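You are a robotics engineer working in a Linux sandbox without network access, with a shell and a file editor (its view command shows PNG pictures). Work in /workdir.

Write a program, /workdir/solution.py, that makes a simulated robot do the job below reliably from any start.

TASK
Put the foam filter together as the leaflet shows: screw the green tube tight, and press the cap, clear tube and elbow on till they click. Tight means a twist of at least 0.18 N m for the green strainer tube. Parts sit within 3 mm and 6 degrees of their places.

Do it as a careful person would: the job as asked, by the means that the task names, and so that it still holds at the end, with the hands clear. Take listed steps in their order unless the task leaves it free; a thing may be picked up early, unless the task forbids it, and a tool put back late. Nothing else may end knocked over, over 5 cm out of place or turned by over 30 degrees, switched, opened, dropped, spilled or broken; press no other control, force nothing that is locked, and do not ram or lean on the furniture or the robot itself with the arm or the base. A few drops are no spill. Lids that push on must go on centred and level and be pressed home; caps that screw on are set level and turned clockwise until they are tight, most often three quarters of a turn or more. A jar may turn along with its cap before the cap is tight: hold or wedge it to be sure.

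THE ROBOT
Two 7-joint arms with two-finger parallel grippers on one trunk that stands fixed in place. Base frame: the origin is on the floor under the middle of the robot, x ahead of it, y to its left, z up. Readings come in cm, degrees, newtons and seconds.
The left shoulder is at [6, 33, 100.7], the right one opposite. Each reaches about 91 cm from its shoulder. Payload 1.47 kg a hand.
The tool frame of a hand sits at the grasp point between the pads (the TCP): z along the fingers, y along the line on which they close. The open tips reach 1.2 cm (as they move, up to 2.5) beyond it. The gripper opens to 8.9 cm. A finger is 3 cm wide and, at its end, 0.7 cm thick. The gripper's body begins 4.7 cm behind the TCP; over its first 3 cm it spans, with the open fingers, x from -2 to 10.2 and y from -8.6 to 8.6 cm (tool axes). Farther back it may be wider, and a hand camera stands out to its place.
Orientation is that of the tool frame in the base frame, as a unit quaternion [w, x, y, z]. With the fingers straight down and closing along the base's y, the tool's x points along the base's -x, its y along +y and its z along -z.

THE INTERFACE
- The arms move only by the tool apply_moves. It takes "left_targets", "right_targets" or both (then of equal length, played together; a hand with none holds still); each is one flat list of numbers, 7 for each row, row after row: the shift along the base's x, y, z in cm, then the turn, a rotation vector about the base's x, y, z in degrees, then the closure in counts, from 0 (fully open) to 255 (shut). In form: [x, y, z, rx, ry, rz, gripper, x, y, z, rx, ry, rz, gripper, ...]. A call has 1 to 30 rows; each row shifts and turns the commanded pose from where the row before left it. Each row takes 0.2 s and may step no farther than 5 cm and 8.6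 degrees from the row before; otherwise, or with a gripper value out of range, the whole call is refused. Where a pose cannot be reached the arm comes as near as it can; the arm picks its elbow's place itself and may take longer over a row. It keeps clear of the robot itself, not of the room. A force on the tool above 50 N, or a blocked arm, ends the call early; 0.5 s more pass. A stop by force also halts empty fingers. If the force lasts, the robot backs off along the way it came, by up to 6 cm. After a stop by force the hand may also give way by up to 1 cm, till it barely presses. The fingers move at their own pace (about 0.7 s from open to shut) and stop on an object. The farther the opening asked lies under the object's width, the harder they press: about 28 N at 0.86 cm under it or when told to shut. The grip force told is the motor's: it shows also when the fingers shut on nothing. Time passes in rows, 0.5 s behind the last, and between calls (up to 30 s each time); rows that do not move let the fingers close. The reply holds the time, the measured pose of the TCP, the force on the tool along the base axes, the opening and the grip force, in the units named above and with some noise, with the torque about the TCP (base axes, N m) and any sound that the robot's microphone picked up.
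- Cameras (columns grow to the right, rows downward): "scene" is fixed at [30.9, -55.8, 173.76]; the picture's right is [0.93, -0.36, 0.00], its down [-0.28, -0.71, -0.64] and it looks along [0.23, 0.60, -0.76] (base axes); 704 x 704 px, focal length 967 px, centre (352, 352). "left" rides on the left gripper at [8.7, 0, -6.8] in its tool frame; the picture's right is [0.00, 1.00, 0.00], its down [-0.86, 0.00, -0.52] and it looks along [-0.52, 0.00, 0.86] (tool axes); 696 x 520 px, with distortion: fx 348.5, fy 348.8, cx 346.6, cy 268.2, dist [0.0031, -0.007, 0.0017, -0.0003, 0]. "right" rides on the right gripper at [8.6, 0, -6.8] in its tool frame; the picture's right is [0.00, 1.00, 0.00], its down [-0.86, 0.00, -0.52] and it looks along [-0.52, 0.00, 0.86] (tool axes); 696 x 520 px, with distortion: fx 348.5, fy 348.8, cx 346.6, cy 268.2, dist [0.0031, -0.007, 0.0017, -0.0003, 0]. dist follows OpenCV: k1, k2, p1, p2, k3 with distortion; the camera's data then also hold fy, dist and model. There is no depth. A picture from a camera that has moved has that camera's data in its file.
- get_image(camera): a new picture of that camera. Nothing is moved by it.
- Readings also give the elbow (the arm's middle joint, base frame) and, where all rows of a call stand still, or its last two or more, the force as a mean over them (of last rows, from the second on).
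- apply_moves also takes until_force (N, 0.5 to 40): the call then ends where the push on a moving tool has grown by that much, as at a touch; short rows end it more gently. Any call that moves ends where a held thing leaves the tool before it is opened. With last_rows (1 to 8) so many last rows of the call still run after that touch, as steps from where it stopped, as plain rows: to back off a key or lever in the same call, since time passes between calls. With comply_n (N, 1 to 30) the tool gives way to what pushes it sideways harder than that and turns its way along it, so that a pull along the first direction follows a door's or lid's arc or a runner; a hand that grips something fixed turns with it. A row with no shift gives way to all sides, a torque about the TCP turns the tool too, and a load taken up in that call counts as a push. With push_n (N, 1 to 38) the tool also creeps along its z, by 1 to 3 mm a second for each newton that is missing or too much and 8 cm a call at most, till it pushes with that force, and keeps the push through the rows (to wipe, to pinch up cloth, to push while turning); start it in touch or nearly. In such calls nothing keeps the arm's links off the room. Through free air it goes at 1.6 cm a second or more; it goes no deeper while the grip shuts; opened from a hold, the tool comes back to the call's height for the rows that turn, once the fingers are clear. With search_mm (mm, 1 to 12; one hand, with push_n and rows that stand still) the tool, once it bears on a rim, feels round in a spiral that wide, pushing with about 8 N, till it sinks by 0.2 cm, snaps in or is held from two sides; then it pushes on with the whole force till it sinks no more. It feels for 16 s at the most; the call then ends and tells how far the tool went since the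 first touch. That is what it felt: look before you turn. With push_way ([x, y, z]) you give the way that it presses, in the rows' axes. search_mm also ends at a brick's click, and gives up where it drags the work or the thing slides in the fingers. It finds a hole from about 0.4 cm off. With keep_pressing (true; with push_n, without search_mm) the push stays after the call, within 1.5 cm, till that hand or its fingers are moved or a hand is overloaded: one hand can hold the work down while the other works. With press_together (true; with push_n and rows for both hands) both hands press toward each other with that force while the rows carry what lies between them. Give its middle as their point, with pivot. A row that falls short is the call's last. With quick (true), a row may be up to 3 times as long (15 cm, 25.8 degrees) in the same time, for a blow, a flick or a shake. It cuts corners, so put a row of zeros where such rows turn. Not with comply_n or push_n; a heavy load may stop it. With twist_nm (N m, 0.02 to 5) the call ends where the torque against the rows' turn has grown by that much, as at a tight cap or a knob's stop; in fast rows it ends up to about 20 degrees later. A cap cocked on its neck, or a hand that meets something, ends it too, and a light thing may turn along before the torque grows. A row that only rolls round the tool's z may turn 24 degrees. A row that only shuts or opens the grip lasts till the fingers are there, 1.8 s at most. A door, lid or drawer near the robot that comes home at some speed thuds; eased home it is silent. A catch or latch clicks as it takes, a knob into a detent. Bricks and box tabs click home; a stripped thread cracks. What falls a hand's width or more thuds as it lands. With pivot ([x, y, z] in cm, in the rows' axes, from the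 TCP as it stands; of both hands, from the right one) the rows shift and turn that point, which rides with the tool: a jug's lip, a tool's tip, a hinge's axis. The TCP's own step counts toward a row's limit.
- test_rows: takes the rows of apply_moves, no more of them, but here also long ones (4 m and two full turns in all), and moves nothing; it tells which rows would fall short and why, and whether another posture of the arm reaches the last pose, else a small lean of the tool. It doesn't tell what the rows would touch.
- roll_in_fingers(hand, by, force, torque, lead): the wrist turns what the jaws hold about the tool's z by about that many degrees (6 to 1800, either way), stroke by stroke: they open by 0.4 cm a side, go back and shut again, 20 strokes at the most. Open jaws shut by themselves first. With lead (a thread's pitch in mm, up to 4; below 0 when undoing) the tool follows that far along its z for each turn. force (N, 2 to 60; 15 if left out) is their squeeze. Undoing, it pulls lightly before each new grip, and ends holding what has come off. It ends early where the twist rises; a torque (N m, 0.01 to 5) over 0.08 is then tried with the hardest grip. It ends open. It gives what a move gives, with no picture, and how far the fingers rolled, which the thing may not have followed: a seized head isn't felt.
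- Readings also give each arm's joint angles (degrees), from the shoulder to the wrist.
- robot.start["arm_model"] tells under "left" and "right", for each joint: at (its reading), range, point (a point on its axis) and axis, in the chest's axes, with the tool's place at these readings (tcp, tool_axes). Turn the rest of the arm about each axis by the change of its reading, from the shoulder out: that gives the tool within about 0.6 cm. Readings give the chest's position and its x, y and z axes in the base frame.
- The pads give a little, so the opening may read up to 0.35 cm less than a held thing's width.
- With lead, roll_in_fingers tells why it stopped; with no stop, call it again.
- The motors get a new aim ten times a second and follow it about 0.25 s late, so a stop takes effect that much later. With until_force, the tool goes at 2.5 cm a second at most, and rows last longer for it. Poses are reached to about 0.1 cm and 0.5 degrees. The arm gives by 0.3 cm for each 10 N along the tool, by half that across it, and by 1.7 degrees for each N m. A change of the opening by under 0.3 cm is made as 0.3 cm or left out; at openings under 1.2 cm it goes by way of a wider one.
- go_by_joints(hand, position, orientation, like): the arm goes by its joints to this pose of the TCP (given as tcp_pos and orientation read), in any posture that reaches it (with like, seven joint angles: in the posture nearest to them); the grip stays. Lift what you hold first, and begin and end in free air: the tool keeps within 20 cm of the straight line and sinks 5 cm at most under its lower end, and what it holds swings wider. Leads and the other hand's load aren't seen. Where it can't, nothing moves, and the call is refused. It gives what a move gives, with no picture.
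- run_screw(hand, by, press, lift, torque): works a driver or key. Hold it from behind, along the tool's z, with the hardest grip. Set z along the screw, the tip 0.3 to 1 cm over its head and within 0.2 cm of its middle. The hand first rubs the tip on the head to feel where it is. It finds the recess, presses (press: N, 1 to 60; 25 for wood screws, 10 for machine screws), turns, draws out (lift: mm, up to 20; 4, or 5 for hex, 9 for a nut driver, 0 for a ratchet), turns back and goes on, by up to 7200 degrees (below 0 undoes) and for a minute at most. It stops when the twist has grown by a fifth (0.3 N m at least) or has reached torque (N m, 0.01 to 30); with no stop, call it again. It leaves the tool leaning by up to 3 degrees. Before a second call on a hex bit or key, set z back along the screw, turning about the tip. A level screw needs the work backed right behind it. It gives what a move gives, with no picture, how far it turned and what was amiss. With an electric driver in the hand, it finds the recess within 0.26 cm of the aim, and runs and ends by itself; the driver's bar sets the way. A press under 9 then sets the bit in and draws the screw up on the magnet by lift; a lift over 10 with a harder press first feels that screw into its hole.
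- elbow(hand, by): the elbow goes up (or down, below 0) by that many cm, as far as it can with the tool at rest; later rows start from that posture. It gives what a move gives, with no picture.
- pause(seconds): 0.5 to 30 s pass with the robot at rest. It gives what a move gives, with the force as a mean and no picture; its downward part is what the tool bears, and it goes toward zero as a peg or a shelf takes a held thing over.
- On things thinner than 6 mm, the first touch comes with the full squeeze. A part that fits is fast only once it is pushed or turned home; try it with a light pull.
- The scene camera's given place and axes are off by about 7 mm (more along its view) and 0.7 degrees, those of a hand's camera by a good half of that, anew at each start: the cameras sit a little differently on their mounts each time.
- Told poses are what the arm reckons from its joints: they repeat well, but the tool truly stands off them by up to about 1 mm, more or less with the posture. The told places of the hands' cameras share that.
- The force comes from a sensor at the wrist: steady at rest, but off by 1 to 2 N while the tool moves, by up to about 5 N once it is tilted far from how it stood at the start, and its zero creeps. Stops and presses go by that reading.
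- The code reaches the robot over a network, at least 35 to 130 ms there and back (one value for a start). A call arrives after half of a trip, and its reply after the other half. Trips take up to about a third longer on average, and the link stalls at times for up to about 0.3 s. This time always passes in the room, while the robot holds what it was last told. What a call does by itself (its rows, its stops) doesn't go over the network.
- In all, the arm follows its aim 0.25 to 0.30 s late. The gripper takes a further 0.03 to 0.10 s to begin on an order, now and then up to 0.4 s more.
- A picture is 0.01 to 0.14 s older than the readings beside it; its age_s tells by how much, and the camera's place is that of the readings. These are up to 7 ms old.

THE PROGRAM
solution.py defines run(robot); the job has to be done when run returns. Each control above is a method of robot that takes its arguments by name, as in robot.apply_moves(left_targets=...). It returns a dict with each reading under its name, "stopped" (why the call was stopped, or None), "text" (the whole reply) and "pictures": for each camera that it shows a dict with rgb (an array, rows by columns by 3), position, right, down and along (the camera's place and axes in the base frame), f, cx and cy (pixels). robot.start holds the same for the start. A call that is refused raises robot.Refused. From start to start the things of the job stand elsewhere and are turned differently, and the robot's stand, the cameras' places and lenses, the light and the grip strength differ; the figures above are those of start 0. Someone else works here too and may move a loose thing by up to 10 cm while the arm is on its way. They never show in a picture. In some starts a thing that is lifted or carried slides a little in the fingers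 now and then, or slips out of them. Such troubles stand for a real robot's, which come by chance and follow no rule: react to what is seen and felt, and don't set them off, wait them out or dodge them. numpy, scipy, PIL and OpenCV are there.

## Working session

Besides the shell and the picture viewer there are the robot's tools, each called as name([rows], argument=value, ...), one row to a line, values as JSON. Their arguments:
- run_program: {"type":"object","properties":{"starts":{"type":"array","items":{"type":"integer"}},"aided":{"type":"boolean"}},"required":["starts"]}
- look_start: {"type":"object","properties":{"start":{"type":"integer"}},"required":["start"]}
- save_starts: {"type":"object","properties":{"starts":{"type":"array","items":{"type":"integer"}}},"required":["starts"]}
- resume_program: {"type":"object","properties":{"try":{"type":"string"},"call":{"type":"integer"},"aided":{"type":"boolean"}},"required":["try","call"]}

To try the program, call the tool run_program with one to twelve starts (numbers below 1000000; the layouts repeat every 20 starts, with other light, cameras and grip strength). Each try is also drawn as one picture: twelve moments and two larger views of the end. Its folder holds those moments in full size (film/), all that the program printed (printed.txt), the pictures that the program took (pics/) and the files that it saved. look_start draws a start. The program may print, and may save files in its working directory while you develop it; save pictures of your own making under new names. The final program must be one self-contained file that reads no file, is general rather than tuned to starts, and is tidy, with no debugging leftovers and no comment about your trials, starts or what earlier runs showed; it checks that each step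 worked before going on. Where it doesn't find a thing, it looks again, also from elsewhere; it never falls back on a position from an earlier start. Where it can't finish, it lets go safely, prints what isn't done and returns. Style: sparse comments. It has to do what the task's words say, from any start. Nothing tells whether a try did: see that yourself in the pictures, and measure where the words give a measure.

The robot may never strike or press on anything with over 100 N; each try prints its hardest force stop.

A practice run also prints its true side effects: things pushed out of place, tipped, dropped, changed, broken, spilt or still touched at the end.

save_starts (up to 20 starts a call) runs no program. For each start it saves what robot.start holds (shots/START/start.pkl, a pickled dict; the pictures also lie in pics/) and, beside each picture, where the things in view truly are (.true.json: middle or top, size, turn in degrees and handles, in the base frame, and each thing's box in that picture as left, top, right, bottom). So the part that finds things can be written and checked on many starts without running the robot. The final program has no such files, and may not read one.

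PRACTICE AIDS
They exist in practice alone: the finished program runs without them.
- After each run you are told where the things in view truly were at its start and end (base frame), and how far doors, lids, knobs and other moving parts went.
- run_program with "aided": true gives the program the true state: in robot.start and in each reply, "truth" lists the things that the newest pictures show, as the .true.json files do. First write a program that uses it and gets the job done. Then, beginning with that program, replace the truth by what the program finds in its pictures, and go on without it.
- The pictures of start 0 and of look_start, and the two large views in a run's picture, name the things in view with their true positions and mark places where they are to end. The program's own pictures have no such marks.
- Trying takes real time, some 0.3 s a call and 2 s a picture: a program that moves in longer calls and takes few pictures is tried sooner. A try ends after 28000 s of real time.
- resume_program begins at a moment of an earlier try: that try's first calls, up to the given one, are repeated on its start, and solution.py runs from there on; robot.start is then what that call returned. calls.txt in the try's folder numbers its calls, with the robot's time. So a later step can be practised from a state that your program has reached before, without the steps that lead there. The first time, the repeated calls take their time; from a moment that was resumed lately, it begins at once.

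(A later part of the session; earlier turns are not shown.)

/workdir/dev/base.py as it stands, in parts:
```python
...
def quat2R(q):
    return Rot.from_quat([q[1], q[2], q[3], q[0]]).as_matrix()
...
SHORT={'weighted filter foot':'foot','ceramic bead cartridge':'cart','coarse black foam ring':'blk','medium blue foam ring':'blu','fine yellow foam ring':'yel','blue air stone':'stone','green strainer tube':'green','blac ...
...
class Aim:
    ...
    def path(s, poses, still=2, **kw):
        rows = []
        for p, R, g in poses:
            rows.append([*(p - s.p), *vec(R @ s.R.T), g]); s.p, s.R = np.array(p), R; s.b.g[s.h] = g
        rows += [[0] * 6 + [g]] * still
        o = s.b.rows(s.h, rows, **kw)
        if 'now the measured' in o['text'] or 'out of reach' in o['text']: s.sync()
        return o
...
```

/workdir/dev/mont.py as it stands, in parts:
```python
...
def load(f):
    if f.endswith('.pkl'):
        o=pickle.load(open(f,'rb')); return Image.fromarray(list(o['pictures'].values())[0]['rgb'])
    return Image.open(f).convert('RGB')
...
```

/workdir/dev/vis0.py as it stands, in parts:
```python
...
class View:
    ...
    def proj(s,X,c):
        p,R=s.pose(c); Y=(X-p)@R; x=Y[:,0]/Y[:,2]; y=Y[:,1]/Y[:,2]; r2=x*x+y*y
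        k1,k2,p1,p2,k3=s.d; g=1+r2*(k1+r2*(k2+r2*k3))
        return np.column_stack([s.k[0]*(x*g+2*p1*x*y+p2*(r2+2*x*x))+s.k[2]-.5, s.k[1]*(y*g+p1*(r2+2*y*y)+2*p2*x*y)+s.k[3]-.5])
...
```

View /tmp/m.png

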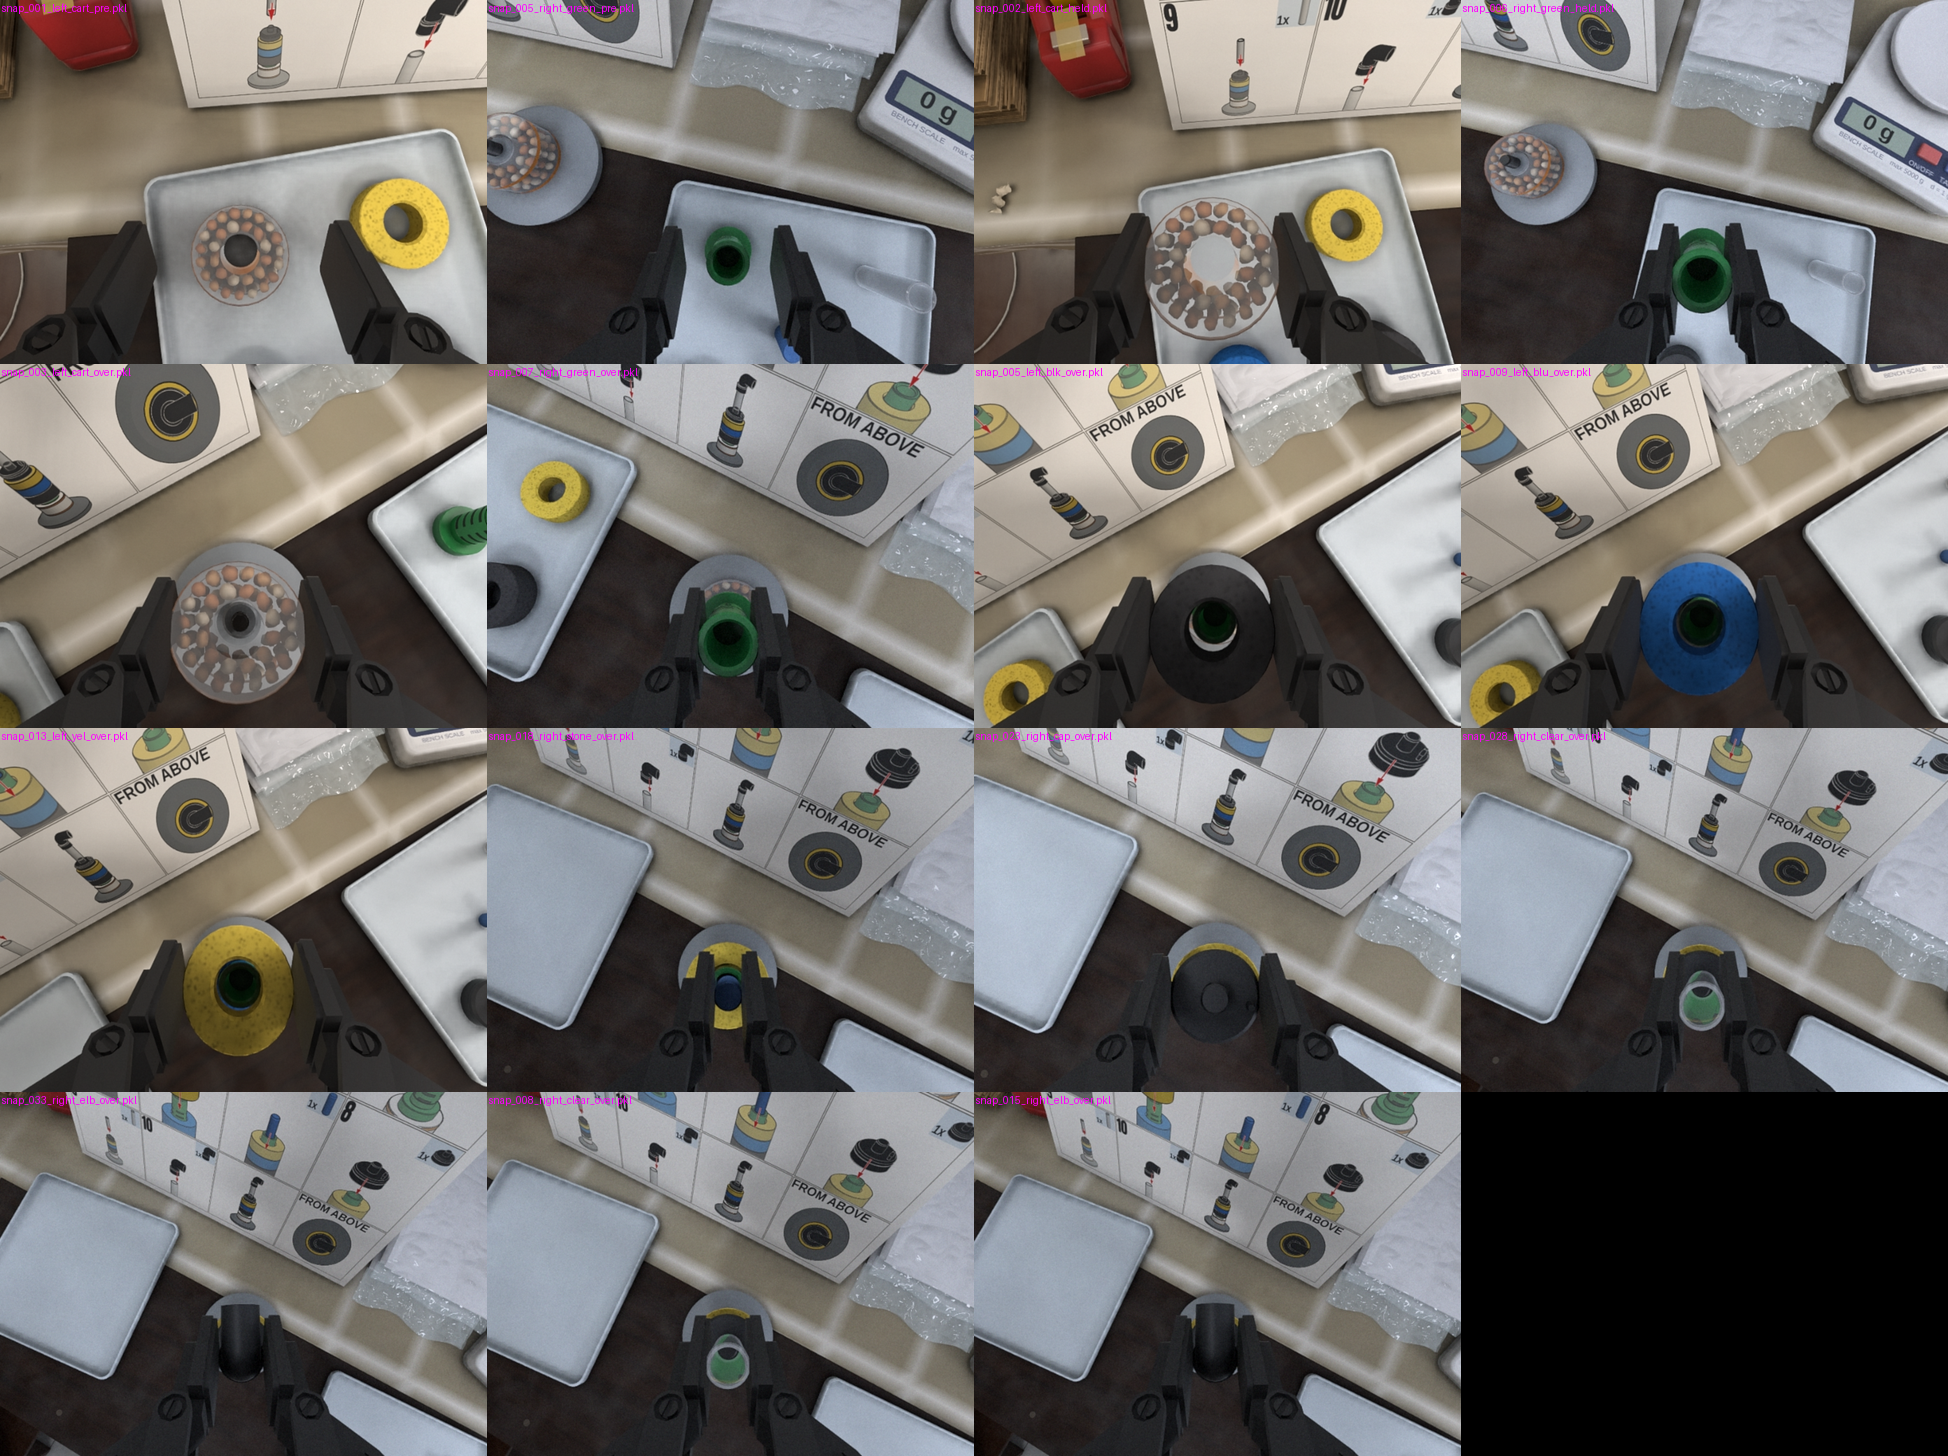

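View /tmp/m2.png

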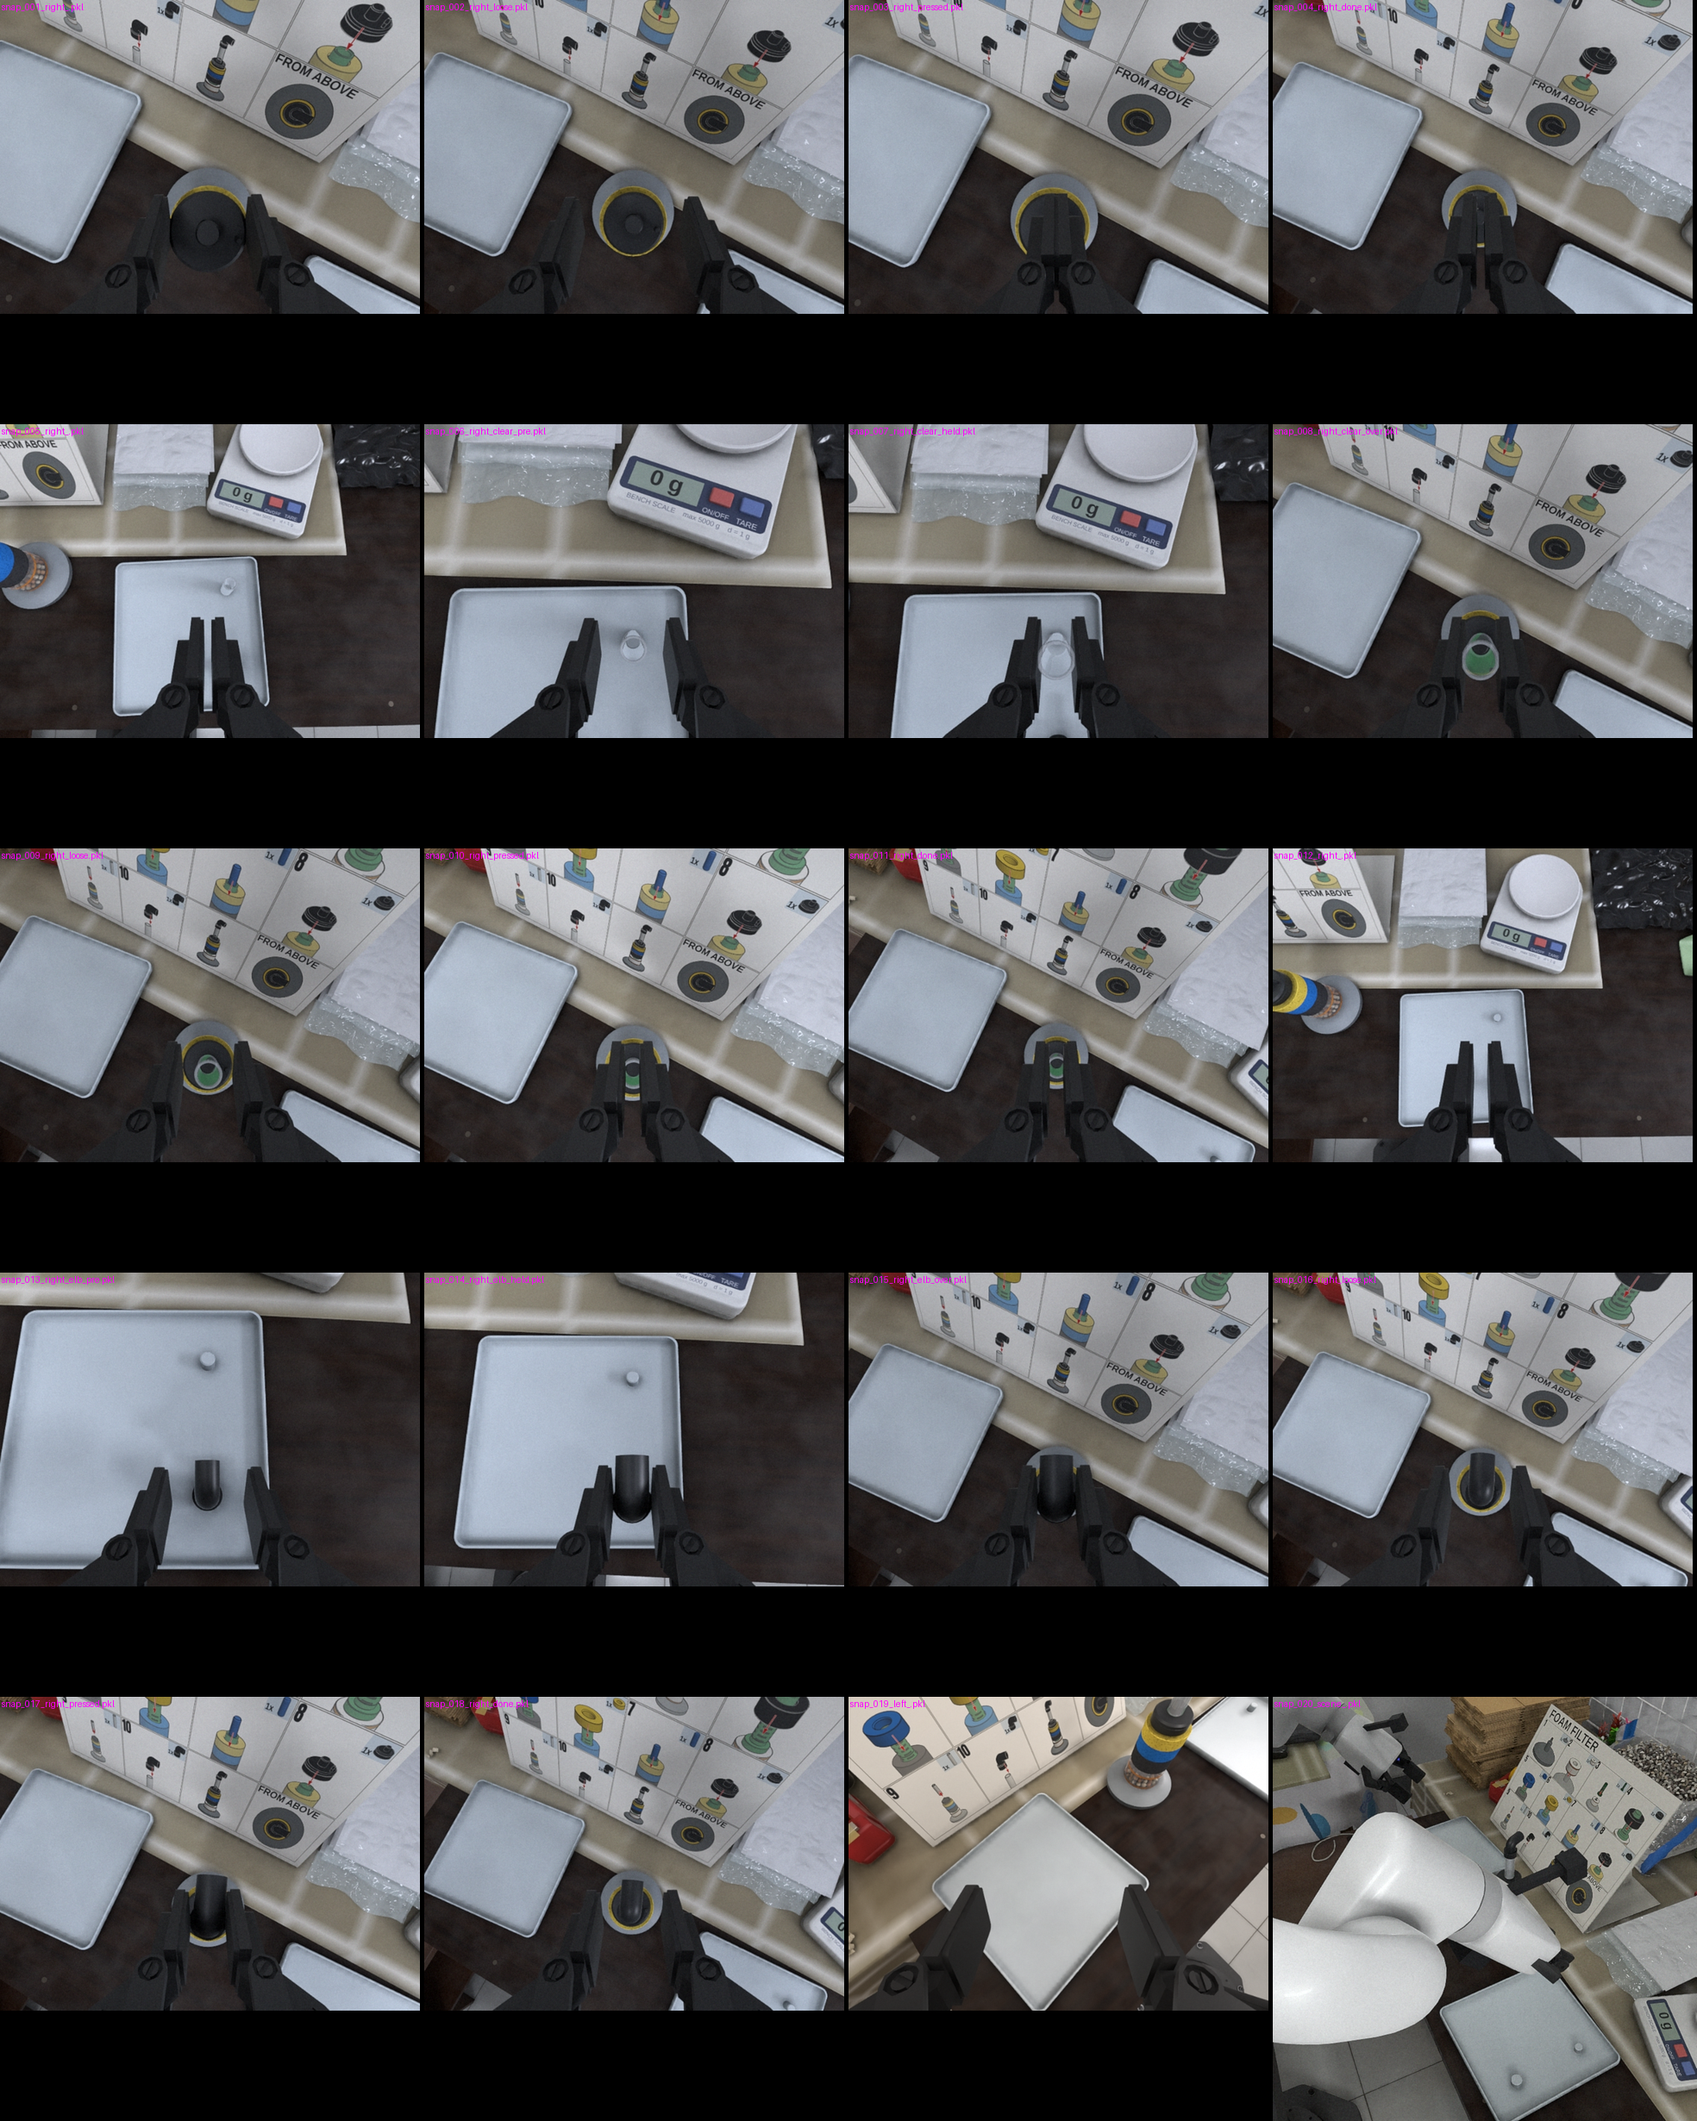

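```bash
cd /workdir && ls runs/003_start13 | grep snap | tr '\n' ' '; cat > dev/crop.py <<'EOF'
import sys,glob; sys.path.insert(0,'dev')
from vis0 import *
from base import SHORT
name=sys.argv[1]; size=float(sys.argv[2]); gam=float(sys.argv[3]); tiles=[]
for f in sys.argv[4:]:
    try: v=View(f)
    except Exception: continue
    for t in v.o['truth']:
        if SHORT.get(t['name'])==name:
            X=np.array([t['centre']]); d=np.linalg.norm(X-v.p)
            c=v.proj(X,np.zeros(6))[0]
            if d>30 or not(20<c[0]<676 and 20<c[1]<500): continue
            sc=200/(size*348/d)
            im=cv2.warpAffine(v.rgb,np.array([[sc,0,200-sc*c[0]],[0,sc,200-sc*c[1]]]),(400,400),flags=cv2.INTER_CUBIC)
            im=(255*(im/255.)**gam).astype('uint8'); cv2.putText(im,f[5:8]+f.split('snap')[1][:14]+' %.0f'%d,(2,14),0,.5,(255,0,255)); tiles.append(im)
while len(tiles)%4: tiles.append(np.zeros((400,400,3),'uint8'))
cv2.imwrite('/tmp/m.png',np.vstack([np.hstack(tiles[i:i+4]) for i in range(0,min(12,len(tiles)),4)])[...,::-1])
EOF
python3 dev/crop.py elb 3.2 0.6 runs/003*/snap* runs/009*/snap_01[3-9]* runs/010_start1/snap*; cp /tmp/m.png /tmp/m2.png; python3 dev/crop.py cap 3.2 0.6 runs/003*/snap* runs/008*/snap_02[1-4]* runs/009*/snap_002* runs/010_start1/snap*
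python3 - <<'EOF'
import pickle,glob
for i in range(20):
    s=pickle.load(open(f'/workdir/shots/{i}/start.pkl','rb')); print(i,s['chest position'],s['left_tcp_pos'],s['right_tcp_pos'], s['pictures']['left']['f'], s['pictures']['left']['rgb'].shape)
print(s.keys())
EOF
```

```text
snap_001_left_survey.pkl snap_002_right_survey.pkl snap_003_left_cart.pkl snap_004_left_cart.pkl snap_005_left_yel.pkl snap_006_left_yel.pkl snap_007_left_blk.pkl snap_008_left_blk.pkl snap_009_left_blu.pkl snap_010_left_blu.pkl snap_011_left_foot.pkl snap_012_left_foot.pkl snap_013_left_foot.pkl snap_014_left_foot.pkl snap_015_right_green.pkl snap_016_right_green.pkl snap_017_right_clear.pkl snap_018_right_clear.pkl snap_019_right_stone.pkl snap_020_right_stone.pkl snap_021_right_cap.pkl snap_022_right_cap.pkl snap_023_right_elb.pkl snap_024_right_elb.pkl snap_025_right_elb.pkl snap_026_scene_.pkl 0 [-0.0, 0.0, 100.71] [40.66, 22.07, 110.14] [39.9, -54.29, 104.96] 348.5 (520, 696, 3)
1 [-0.01, 0.0, 100.69] [36.18, 14.97, 108.73] [37.16, -12.52, 109.74] 348.5 (520, 696, 3)
2 [-0.01, 0.01, 100.71] [35.81, 59.75, 109.15] [34.81, -60.8, 108.24] 348.5 (520, 696, 3)
3 [0.01, -0.01, 100.71] [45.5, 35.62, 104.15] [46.02, -4.88, 102.44] 348.5 (520, 696, 3)
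4 [0.01, -0.01, 100.71] [44.97, 66.86, 104.24] [46.68, -23.2, 100.14] 348.5 (520, 696, 3)
5 [-0.0, 0.01, 100.71] [43.91, 14.54, 102.01] [41.79, -19.8, 105.79] 348.5 (520, 696, 3)
6 [-0.01, -0.0, 100.7] [45.15, 10.16, 104.32] [32.61, -62.92, 104.49] 348.5 (520, 696, 3)
7 [-0.0, -0.01, 100.68] [38.14, 26.15, 107.88] [45.98, -5.39, 102.22] 348.5 (520, 696, 3)
8 [-0.01, 0.0, 100.7] [46.78, 27.11, 101.03] [37.55, -11.16, 110.12] 348.5 (520, 696, 3)
9 [0.01, -0.0, 100.7] [44.28, 13.39, 102.02] [42.75, -32.0, 102.39] 348.5 (520, 696, 3)
10 [0.0, -0.01, 100.7] [43.58, 15.63, 100.67] [38.31, -25.93, 109.21] 348.5 (520, 696, 3)
11 [0.01, 0.0, 100.69] [55.26, 35.93, 104.14] [46.23, -3.18, 100.6] 348.5 (520, 696, 3)
12 [-0.01, 0.02, 100.68] [39.25, 24.48, 107.62] [37.8, -10.16, 108.77] 348.5 (520, 696, 3)
13 [0.01, -0.01, 100.69] [44.86, 11.47, 103.5] [40.01, -23.39, 110.33] 348.5 (520, 696, 3)
14 [-0.0, 0.01, 100.71] [44.01, 14.34, 104.68] [46.63, -30.51, 104.43] 348.5 (520, 696, 3)
15 [-0.0, -0.0, 100.7] [42.15, 19.11, 103.93] [42.81, -17.68, 107.05] 348.5 (520, 696, 3)
16 [0.01, -0.01, 100.71] [42.83, 17.5, 101.08] [43.59, -15.38, 100.76] 348.5 (520, 696, 3)
17 [-0.01, 0.01, 100.71] [39.84, 23.36, 107.08] [36.92, -13.16, 107.81] 348.5 (520, 696, 3)
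18 [0.0, -0.01, 100.7] [39.6, 23.89, 105.64] [45.15, -10.26, 99.31] 348.5 (520, 696, 3)
19 [0.02, 0.01, 100.7] [37.01, 12.64, 109.04] [41.19, -21.06, 105.6] 348.5 (520, 696, 3)
dict_keys(['stopped', 'text', 'clock', 'left_tcp_pos', 'left_orientation', 'left_contact_force', 'left_moment', 'left_finger_gap', 'left_finger_force', 'left_joint angles', 'left_elbow', 'right_tcp_pos', 'right_orientation', 'right_contact_force', 'right_moment', 'right_finger_gap', 'right_finger_force', 'right_joint angles', 'right_elbow', 'chest position', 'chest axes', 'pictures', 'arm_model'])
```

View /tmp/m2.png

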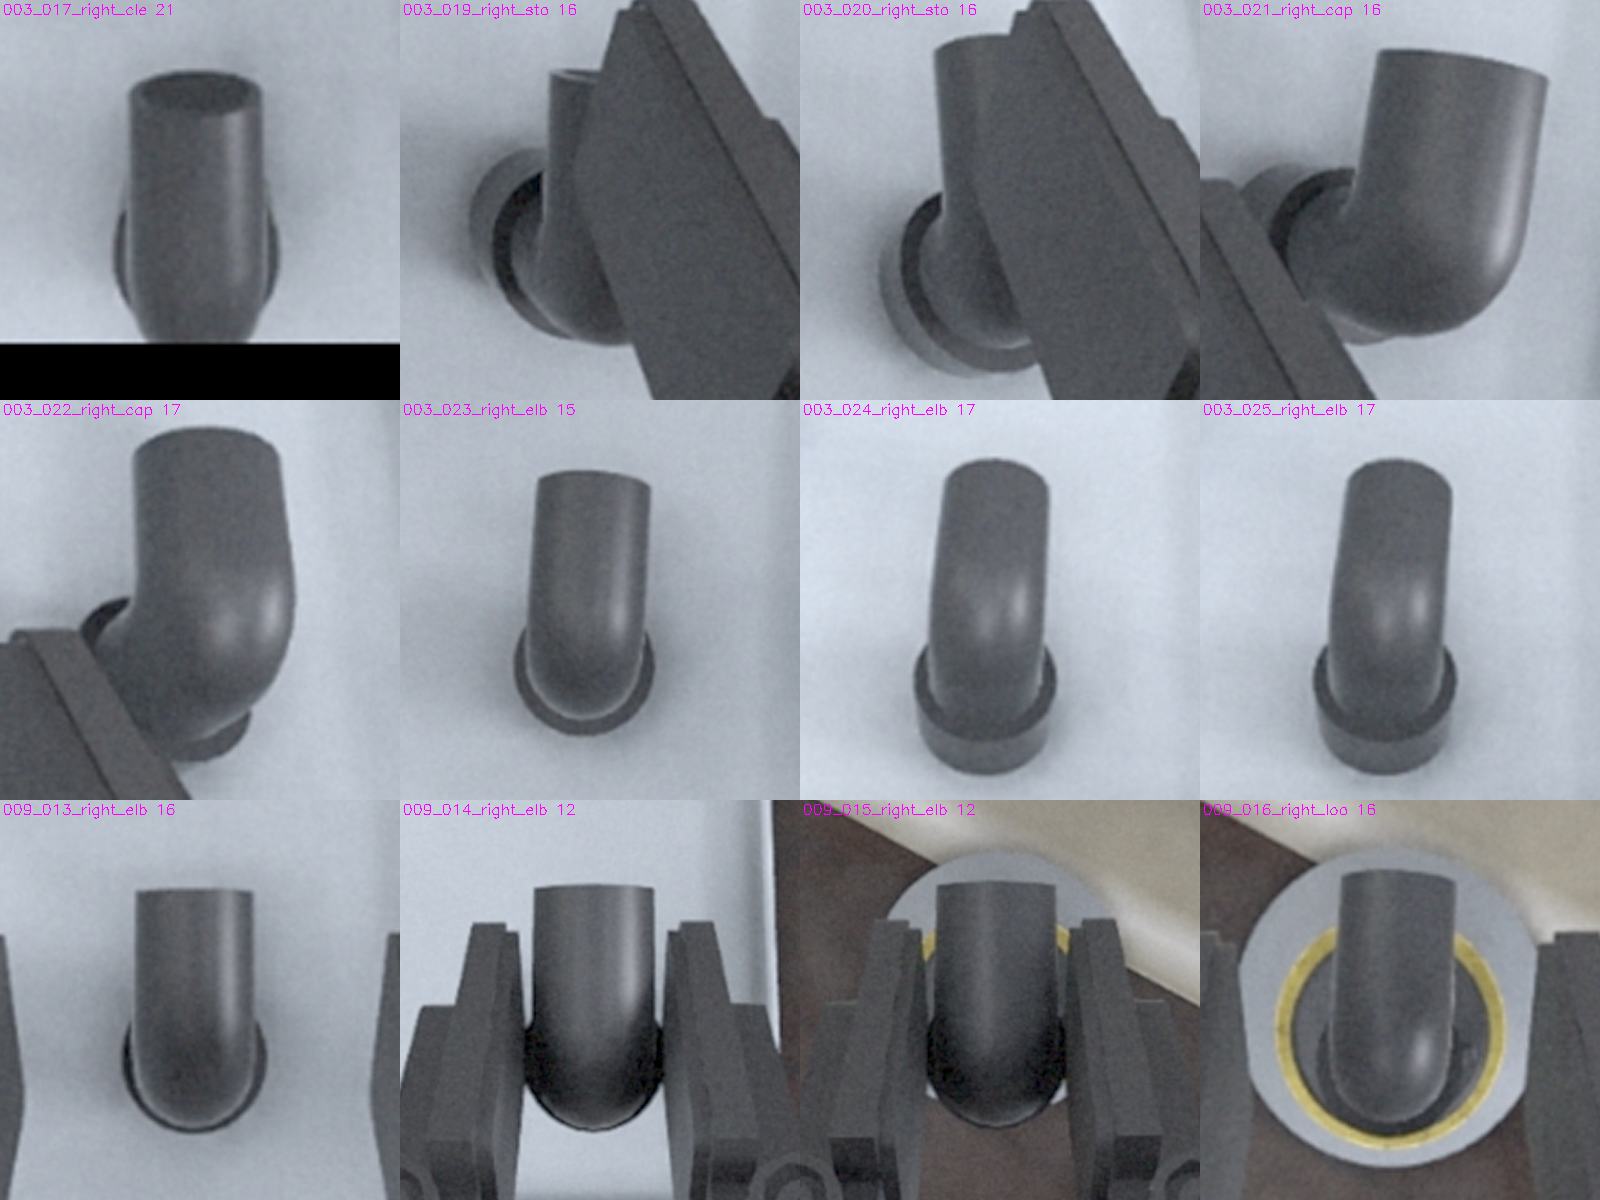

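View /tmp/m.png

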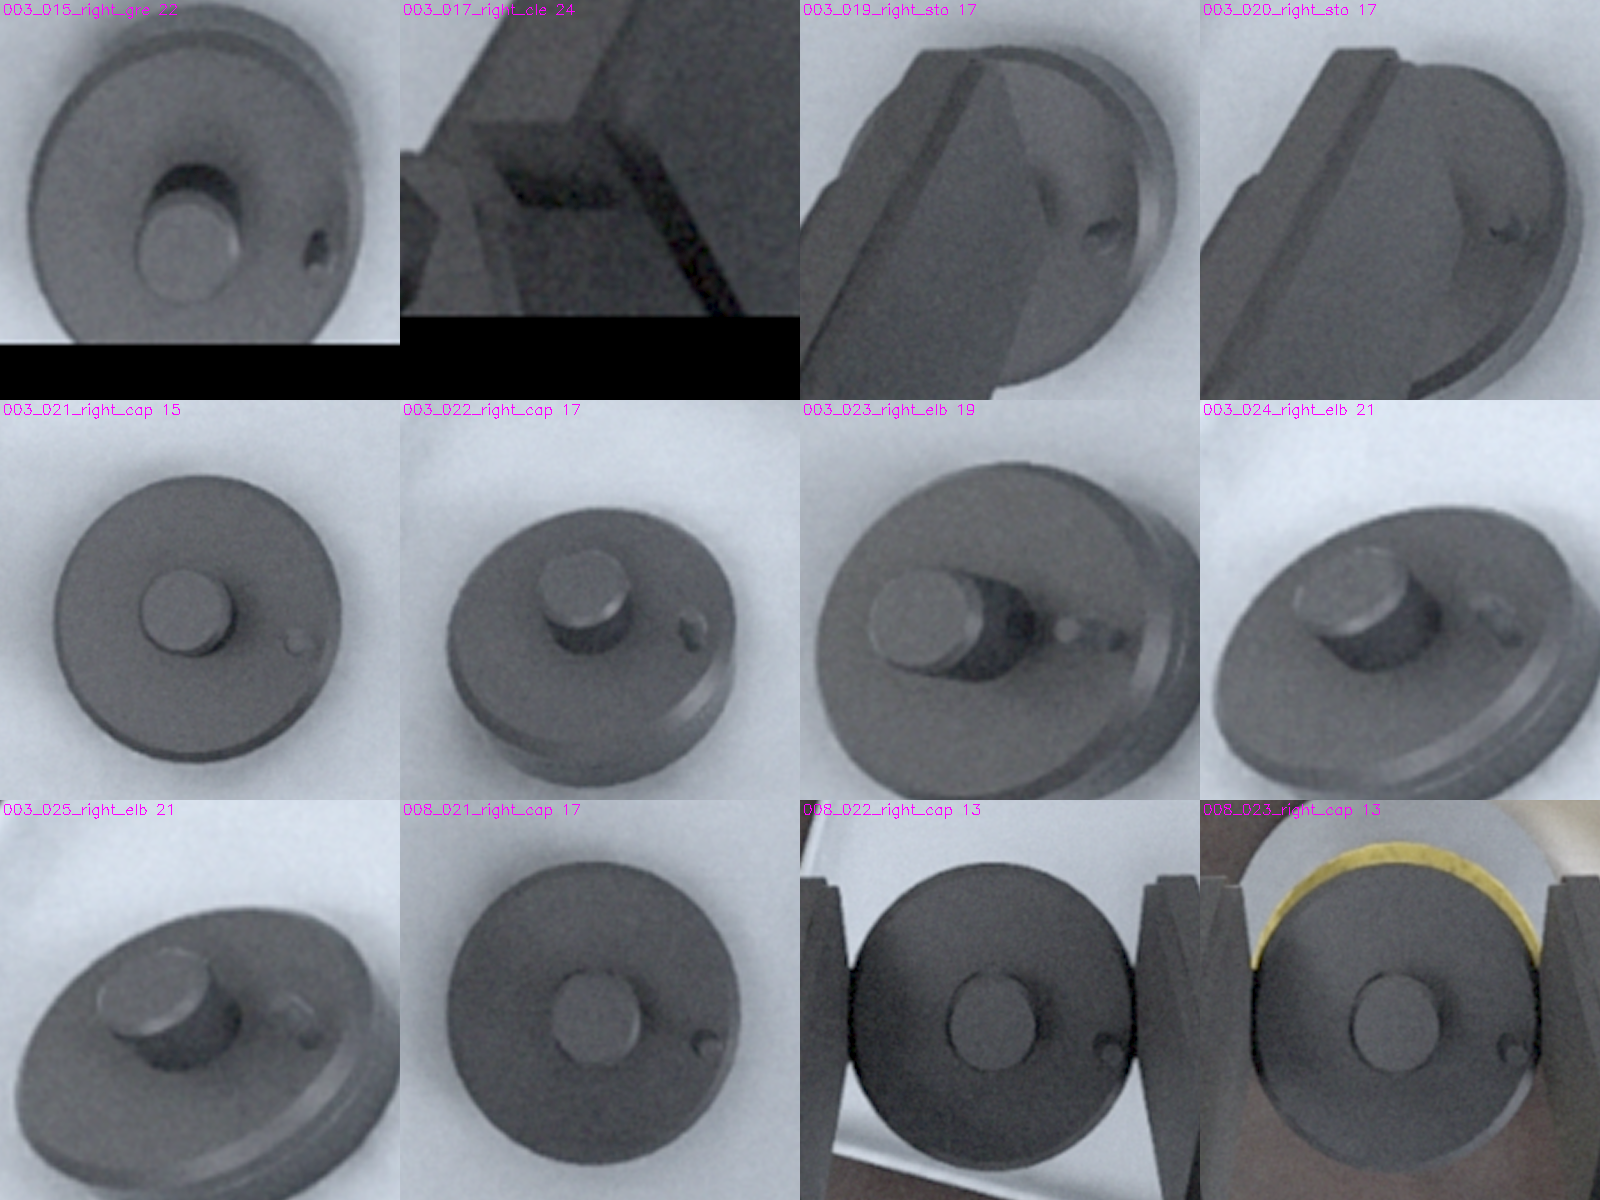

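```bash
cd /workdir && ls shots/0 shots/0/pics; python3 - <<'EOF'
import json,glob,sys
sys.path.insert(0,'dev')
from base import SHORT
for i in range(20):
    T={}
    for f in glob.glob(f'shots/{i}/**/*.true.json',recursive=True):
        j=json.load(open(f))
        for t in (j if isinstance(j,list) else j.get('things',[])):
            T[SHORT.get(t['name'],t['name'])]=t
    print(i,{k:(T[k]['yaw']) for k in T if k in('foot','cap','elb','green','clear','cart') or 'tray' in k or 'leaf' in k})
print(T['cap'],T['elb'],[k for k in T])
EOF
python3 - <<'EOF'
import pickle,cv2,numpy as np
o=pickle.load(open('/workdir/runs/004_start13/snap_003_left_cart_over.pkl','rb')); a=list(o['pictures'].values())[0]['rgb']
o=pickle.load(open('/workdir/runs/004_start13/snap_007_right_green_over.pkl','rb')); b=list(o['pictures'].values())[0]['rgb']
im=np.hstack([cv2.resize(a[0:260,0:360],None,fx=2.5,fy=2.5,interpolation=cv2.INTER_CUBIC),cv2.resize(b[0:260,280:640],None,fx=2.5,fy=2.5,interpolation=cv2.INTER_CUBIC)])
cv2.imwrite('/tmp/m.png',(255*(im/255.)**.6).astype('uint8')[...,::-1])
EOF
```

```text
shots/0:
pics
start.pkl

shots/0/pics:
000_left.json
000_left.png
000_left.true.json
000_right.json
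000_right.png
000_right.true.json
000_scene.json
000_scene.png
000_scene.true.json
0 {'foot': 20.0, 'cart': -88.0, 'green': -88.0, 'cap': -88.0, 'clear': -88.0, 'elb': 2.0}
1 {'foot': 152.0, 'cart': -76.0, 'green': -88.0, 'cap': -88.0, 'clear': -88.0, 'elb': 2.0, 'fittings tray': -88.0, 'foam tray': -76.0}
2 {'foot': -106.0, 'cart': -87.0, 'green': -91.0, 'cap': -91.0, 'clear': -91.0, 'elb': -1.0}
3 {'foot': 127.0, 'cart': -88.0, 'green': -90.0, 'cap': -90.0, 'clear': -90.0, 'elb': 0.0, 'fittings tray': -90.0, 'foam tray': -88.0, 'foam filter leaflet': -87.0}
4 {'foot': -76.0, 'cart': -90.0, 'green': -90.0, 'cap': -90.0, 'clear': -90.0, 'elb': 0.0, 'fittings tray': -90.0}
5 {'foot': -70.0, 'cart': -78.0, 'green': -95.0, 'cap': -95.0, 'clear': -95.0, 'elb': -5.0, 'foam tray': -78.0, 'fittings tray': -95.0}
6 {'foot': 103.0, 'cart': -98.0, 'green': -88.0, 'cap': -88.0, 'clear': -88.0, 'elb': 2.0, 'foam tray': -98.0}
7 {'foot': 96.0, 'cart': -83.0, 'green': -89.0, 'cap': -89.0, 'clear': -89.0, 'elb': 1.0, 'fittings tray': -89.0, 'foam tray': -83.0}
8 {'foot': -87.0, 'cart': -91.0, 'green': -89.0, 'cap': -89.0, 'clear': -89.0, 'elb': 1.0, 'foam tray': -91.0, 'fittings tray': -89.0, 'foam filter leaflet': -90.0}
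9 {'foot': -162.0, 'cart': -75.0, 'green': -93.0, 'cap': -93.0, 'clear': -93.0, 'elb': -3.0, 'fittings tray': -93.0, 'foam tray': -75.0, 'foam filter leaflet': -90.0}
10 {'foot': -180.0, 'cart': -79.0, 'green': -89.0, 'cap': -89.0, 'clear': -89.0, 'elb': 1.0, 'foam tray': -79.0, 'fittings tray': -89.0, 'foam filter leaflet': -90.0}
11 {'foot': 82.0, 'cart': -90.0, 'green': -88.0, 'cap': -88.0, 'clear': -88.0, 'elb': 2.0, 'fittings tray': -88.0, 'foam tray': -90.0, 'foam filter leaflet': -91.0}
12 {'foot': 153.0, 'cart': -88.0, 'green': -88.0, 'cap': -88.0, 'clear': -88.0, 'elb': 2.0, 'foam tray': -88.0, 'fittings tray': -88.0, 'foam filter leaflet': -90.0}
13 {'foot': -117.0, 'cart': -84.0, 'green': -87.0, 'cap': -87.0, 'clear': -87.0, 'elb': 3.0, 'foam tray': -84.0, 'fittings tray': -87.0}
14 {'foot': 125.0, 'cart': -87.0, 'green': -91.0, 'cap': -91.0, 'clear': -91.0, 'elb': -1.0, 'fittings tray': -91.0, 'foam tray': -87.0, 'foam filter leaflet': -90.0}
15 {'foot': -25.0, 'cart': -100.0, 'green': -89.0, 'cap': -89.0, 'clear': -89.0, 'elb': 1.0, 'fittings tray': -89.0, 'foam tray': -100.0}
16 {'foot': 136.0, 'cart': -97.0, 'green': -88.0, 'cap': -88.0, 'clear': -88.0, 'elb': 2.0, 'fittings tray': -88.0, 'foam tray': -97.0, 'foam filter leaflet': -90.0}
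17 {'foot': 126.0, 'cart': -88.0, 'green': -90.0, 'cap': -90.0, 'clear': -90.0, 'elb': 0.0, 'fittings tray': -90.0, 'foam tray': -88.0}
18 {'foot': 104.0, 'cart': -96.0, 'green': -92.0, 'cap': -92.0, 'clear': -92.0, 'elb': -2.0, 'fittings tray': -92.0, 'foam tray': -96.0, 'foam filter leaflet': -90.0}
19 {'foot': 3.0, 'cart': -90.0, 'green': -92.0, 'cap': -92.0, 'clear': -92.0, 'elb': -2.0, 'fittings tray': -92.0}
{'name': 'black filter cap', 'centre': [60.2, -13.3, 76.6], 'size': [4.6, 4.6, 2.4], 'yaw': -92.0, 'tilt': 0, 'foot_top_z': [75.4, 77.8], 'box': [140, 301, 178, 331]} {'name': 'black outlet elbow', 'centre': [60.5, -24.8, 77.2], 'size': [3.8, 2.4, 3.7], 'yaw': -2.0, 'tilt': 0, 'foot_top_z': [75.4, 79.1], 'box': [61, 306, 89, 343]} ['foot', 'cart', 'blk', 'blu', 'yel', 'stone', 'green', 'cap', 'clear', 'elb', 'fittings tray']
```

View /tmp/m.png

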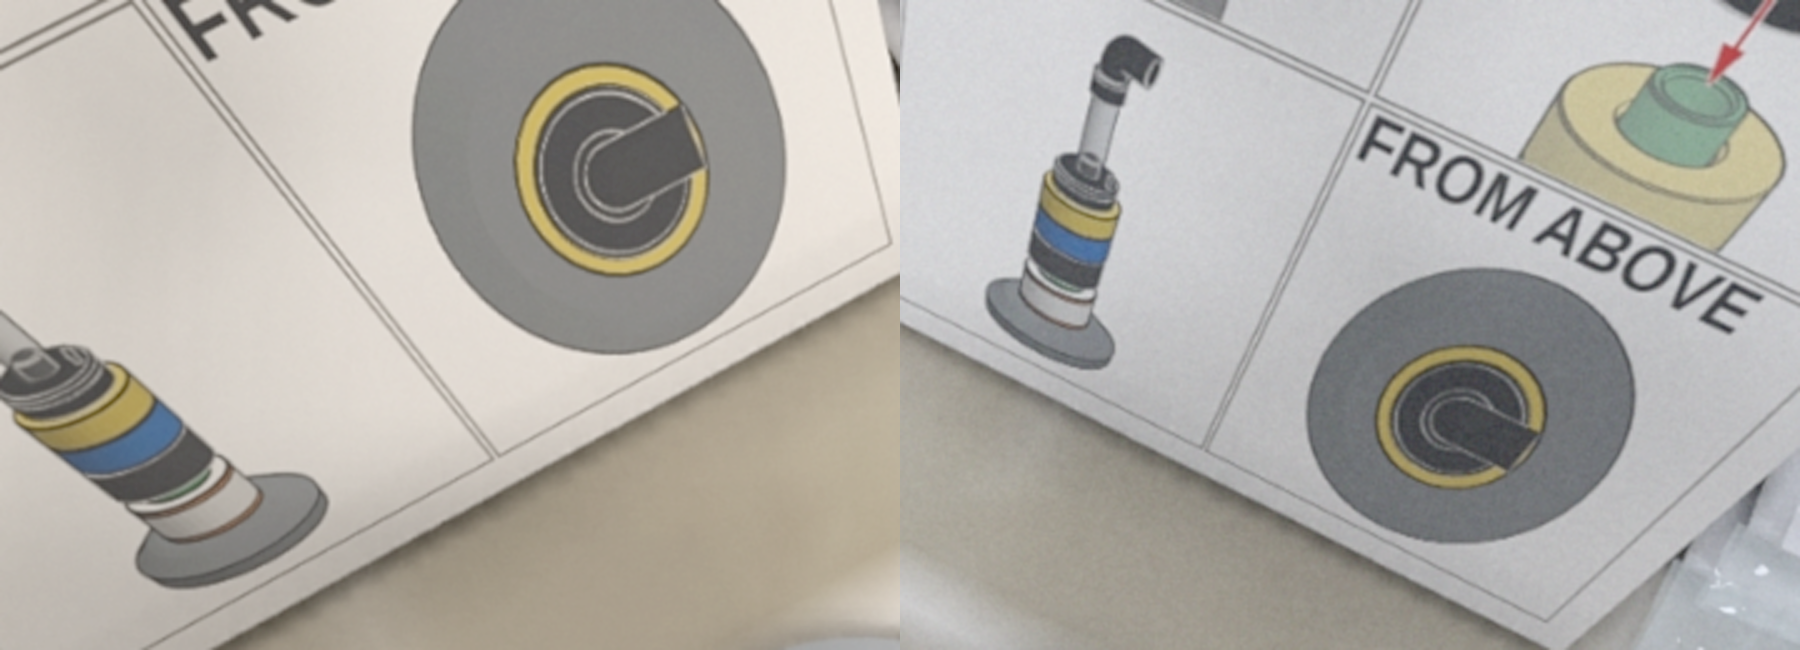

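View /workdir/start0/pics/000_scene.png

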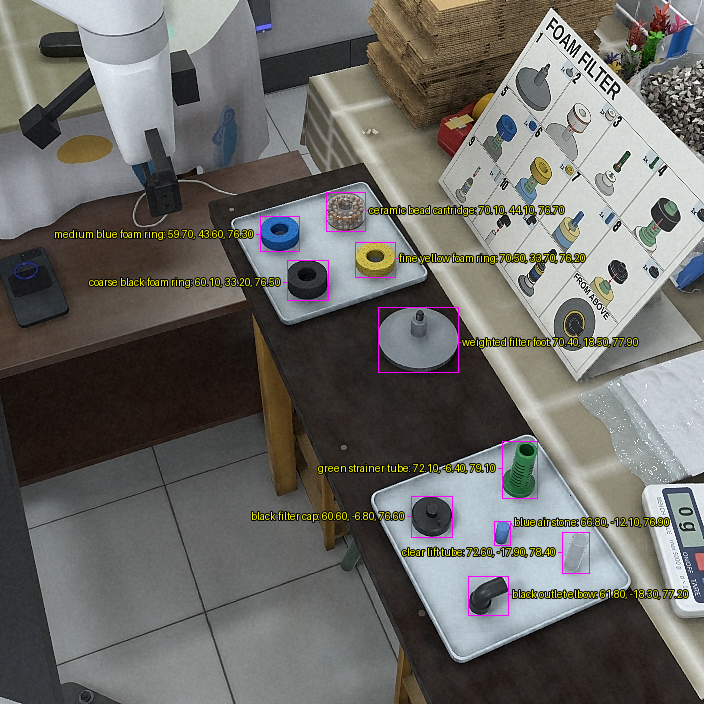

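```bash
cd /workdir && python3 - <<'EOF'
import sys,glob,pickle; sys.path.insert(0,'dev')
from vis0 import *
from base import quat2R
def grid(im,proj,tcp,R,plane,sc):
    for a in range(-16,17,2):
        for b in range(-28,5,2):
            P=np.zeros(3); P[plane]=a; P[2]=b
            u=proj((tcp+R@P)[None])[0]*sc+sc/2
            cv2.circle(im,tuple(int(x) for x in u),3 if a%10==0 and b%10==0 else 1,(255,0,0) if a==0 or b==0 else (0,255,0),-1)
tiles=[]
for n,plane in (('009',0),('010',1),('011',0)):
    v=View(glob.glob(f'runs/010_start1/snap_{n}*')[0]); st=v.o['state']
    im=cv2.resize(v.rgb,None,fx=3,fy=3,interpolation=cv2.INTER_CUBIC); im=(255*(im/255.)**.6).astype('uint8')
    grid(im,lambda X:v.proj(X,np.zeros(6)),np.array(st['right_tcp_pos']),quat2R(st['right_orientation']),plane,3)
    tiles.append(im[:600,700:1500])
row=np.hstack(tiles[:2]); tiles=[]
for i in range(20):
    s=pickle.load(open(f'shots/{i}/start.pkl','rb')); P=s['pictures']['scene']
    def proj(X):
        Y=(X-P['position'])@np.column_stack([P['right'],P['down'],P['along']]); return Y[:,:2]/Y[:,2:]*P['f']+[P['cx'],P['cy']]
    for h in('left','right'):
        tcp=np.array(s[h+'_tcp_pos']); R=quat2R(s[h+'_orientation']); u=proj((tcp+R@[0,0,-10])[None])[0]
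        d=(tcp-P['position'])@R; d/=np.linalg.norm(d)
        if 110<u[0]<594 and 100<u[1]<600 and abs(d[0])<.35 and abs(d[2])<.8 and len(tiles)<2:
            im=cv2.resize(P['rgb'],None,fx=3,fy=3,interpolation=cv2.INTER_CUBIC); im=(255*(im/255.)**.6).astype('uint8'); grid(im,proj,tcp,R,0,3)
            im=cv2.copyMakeBorder(im,400,400,400,400,0); x,y=(u*3+400).astype(int); tiles.append(im[y-400:y+400,x-400:x+400]); print(i,h,d)
while len(tiles)<2: tiles.append(np.zeros((800,800,3),'uint8'))
cv2.imwrite('/tmp/m.png',np.vstack([row,np.hstack(tiles)])[...,::-1])
EOF
```

```text
1 left [-0.09785819 -0.81548495  0.57044551]
4 right [-0.25766478 -0.68113951  0.68531586]
```

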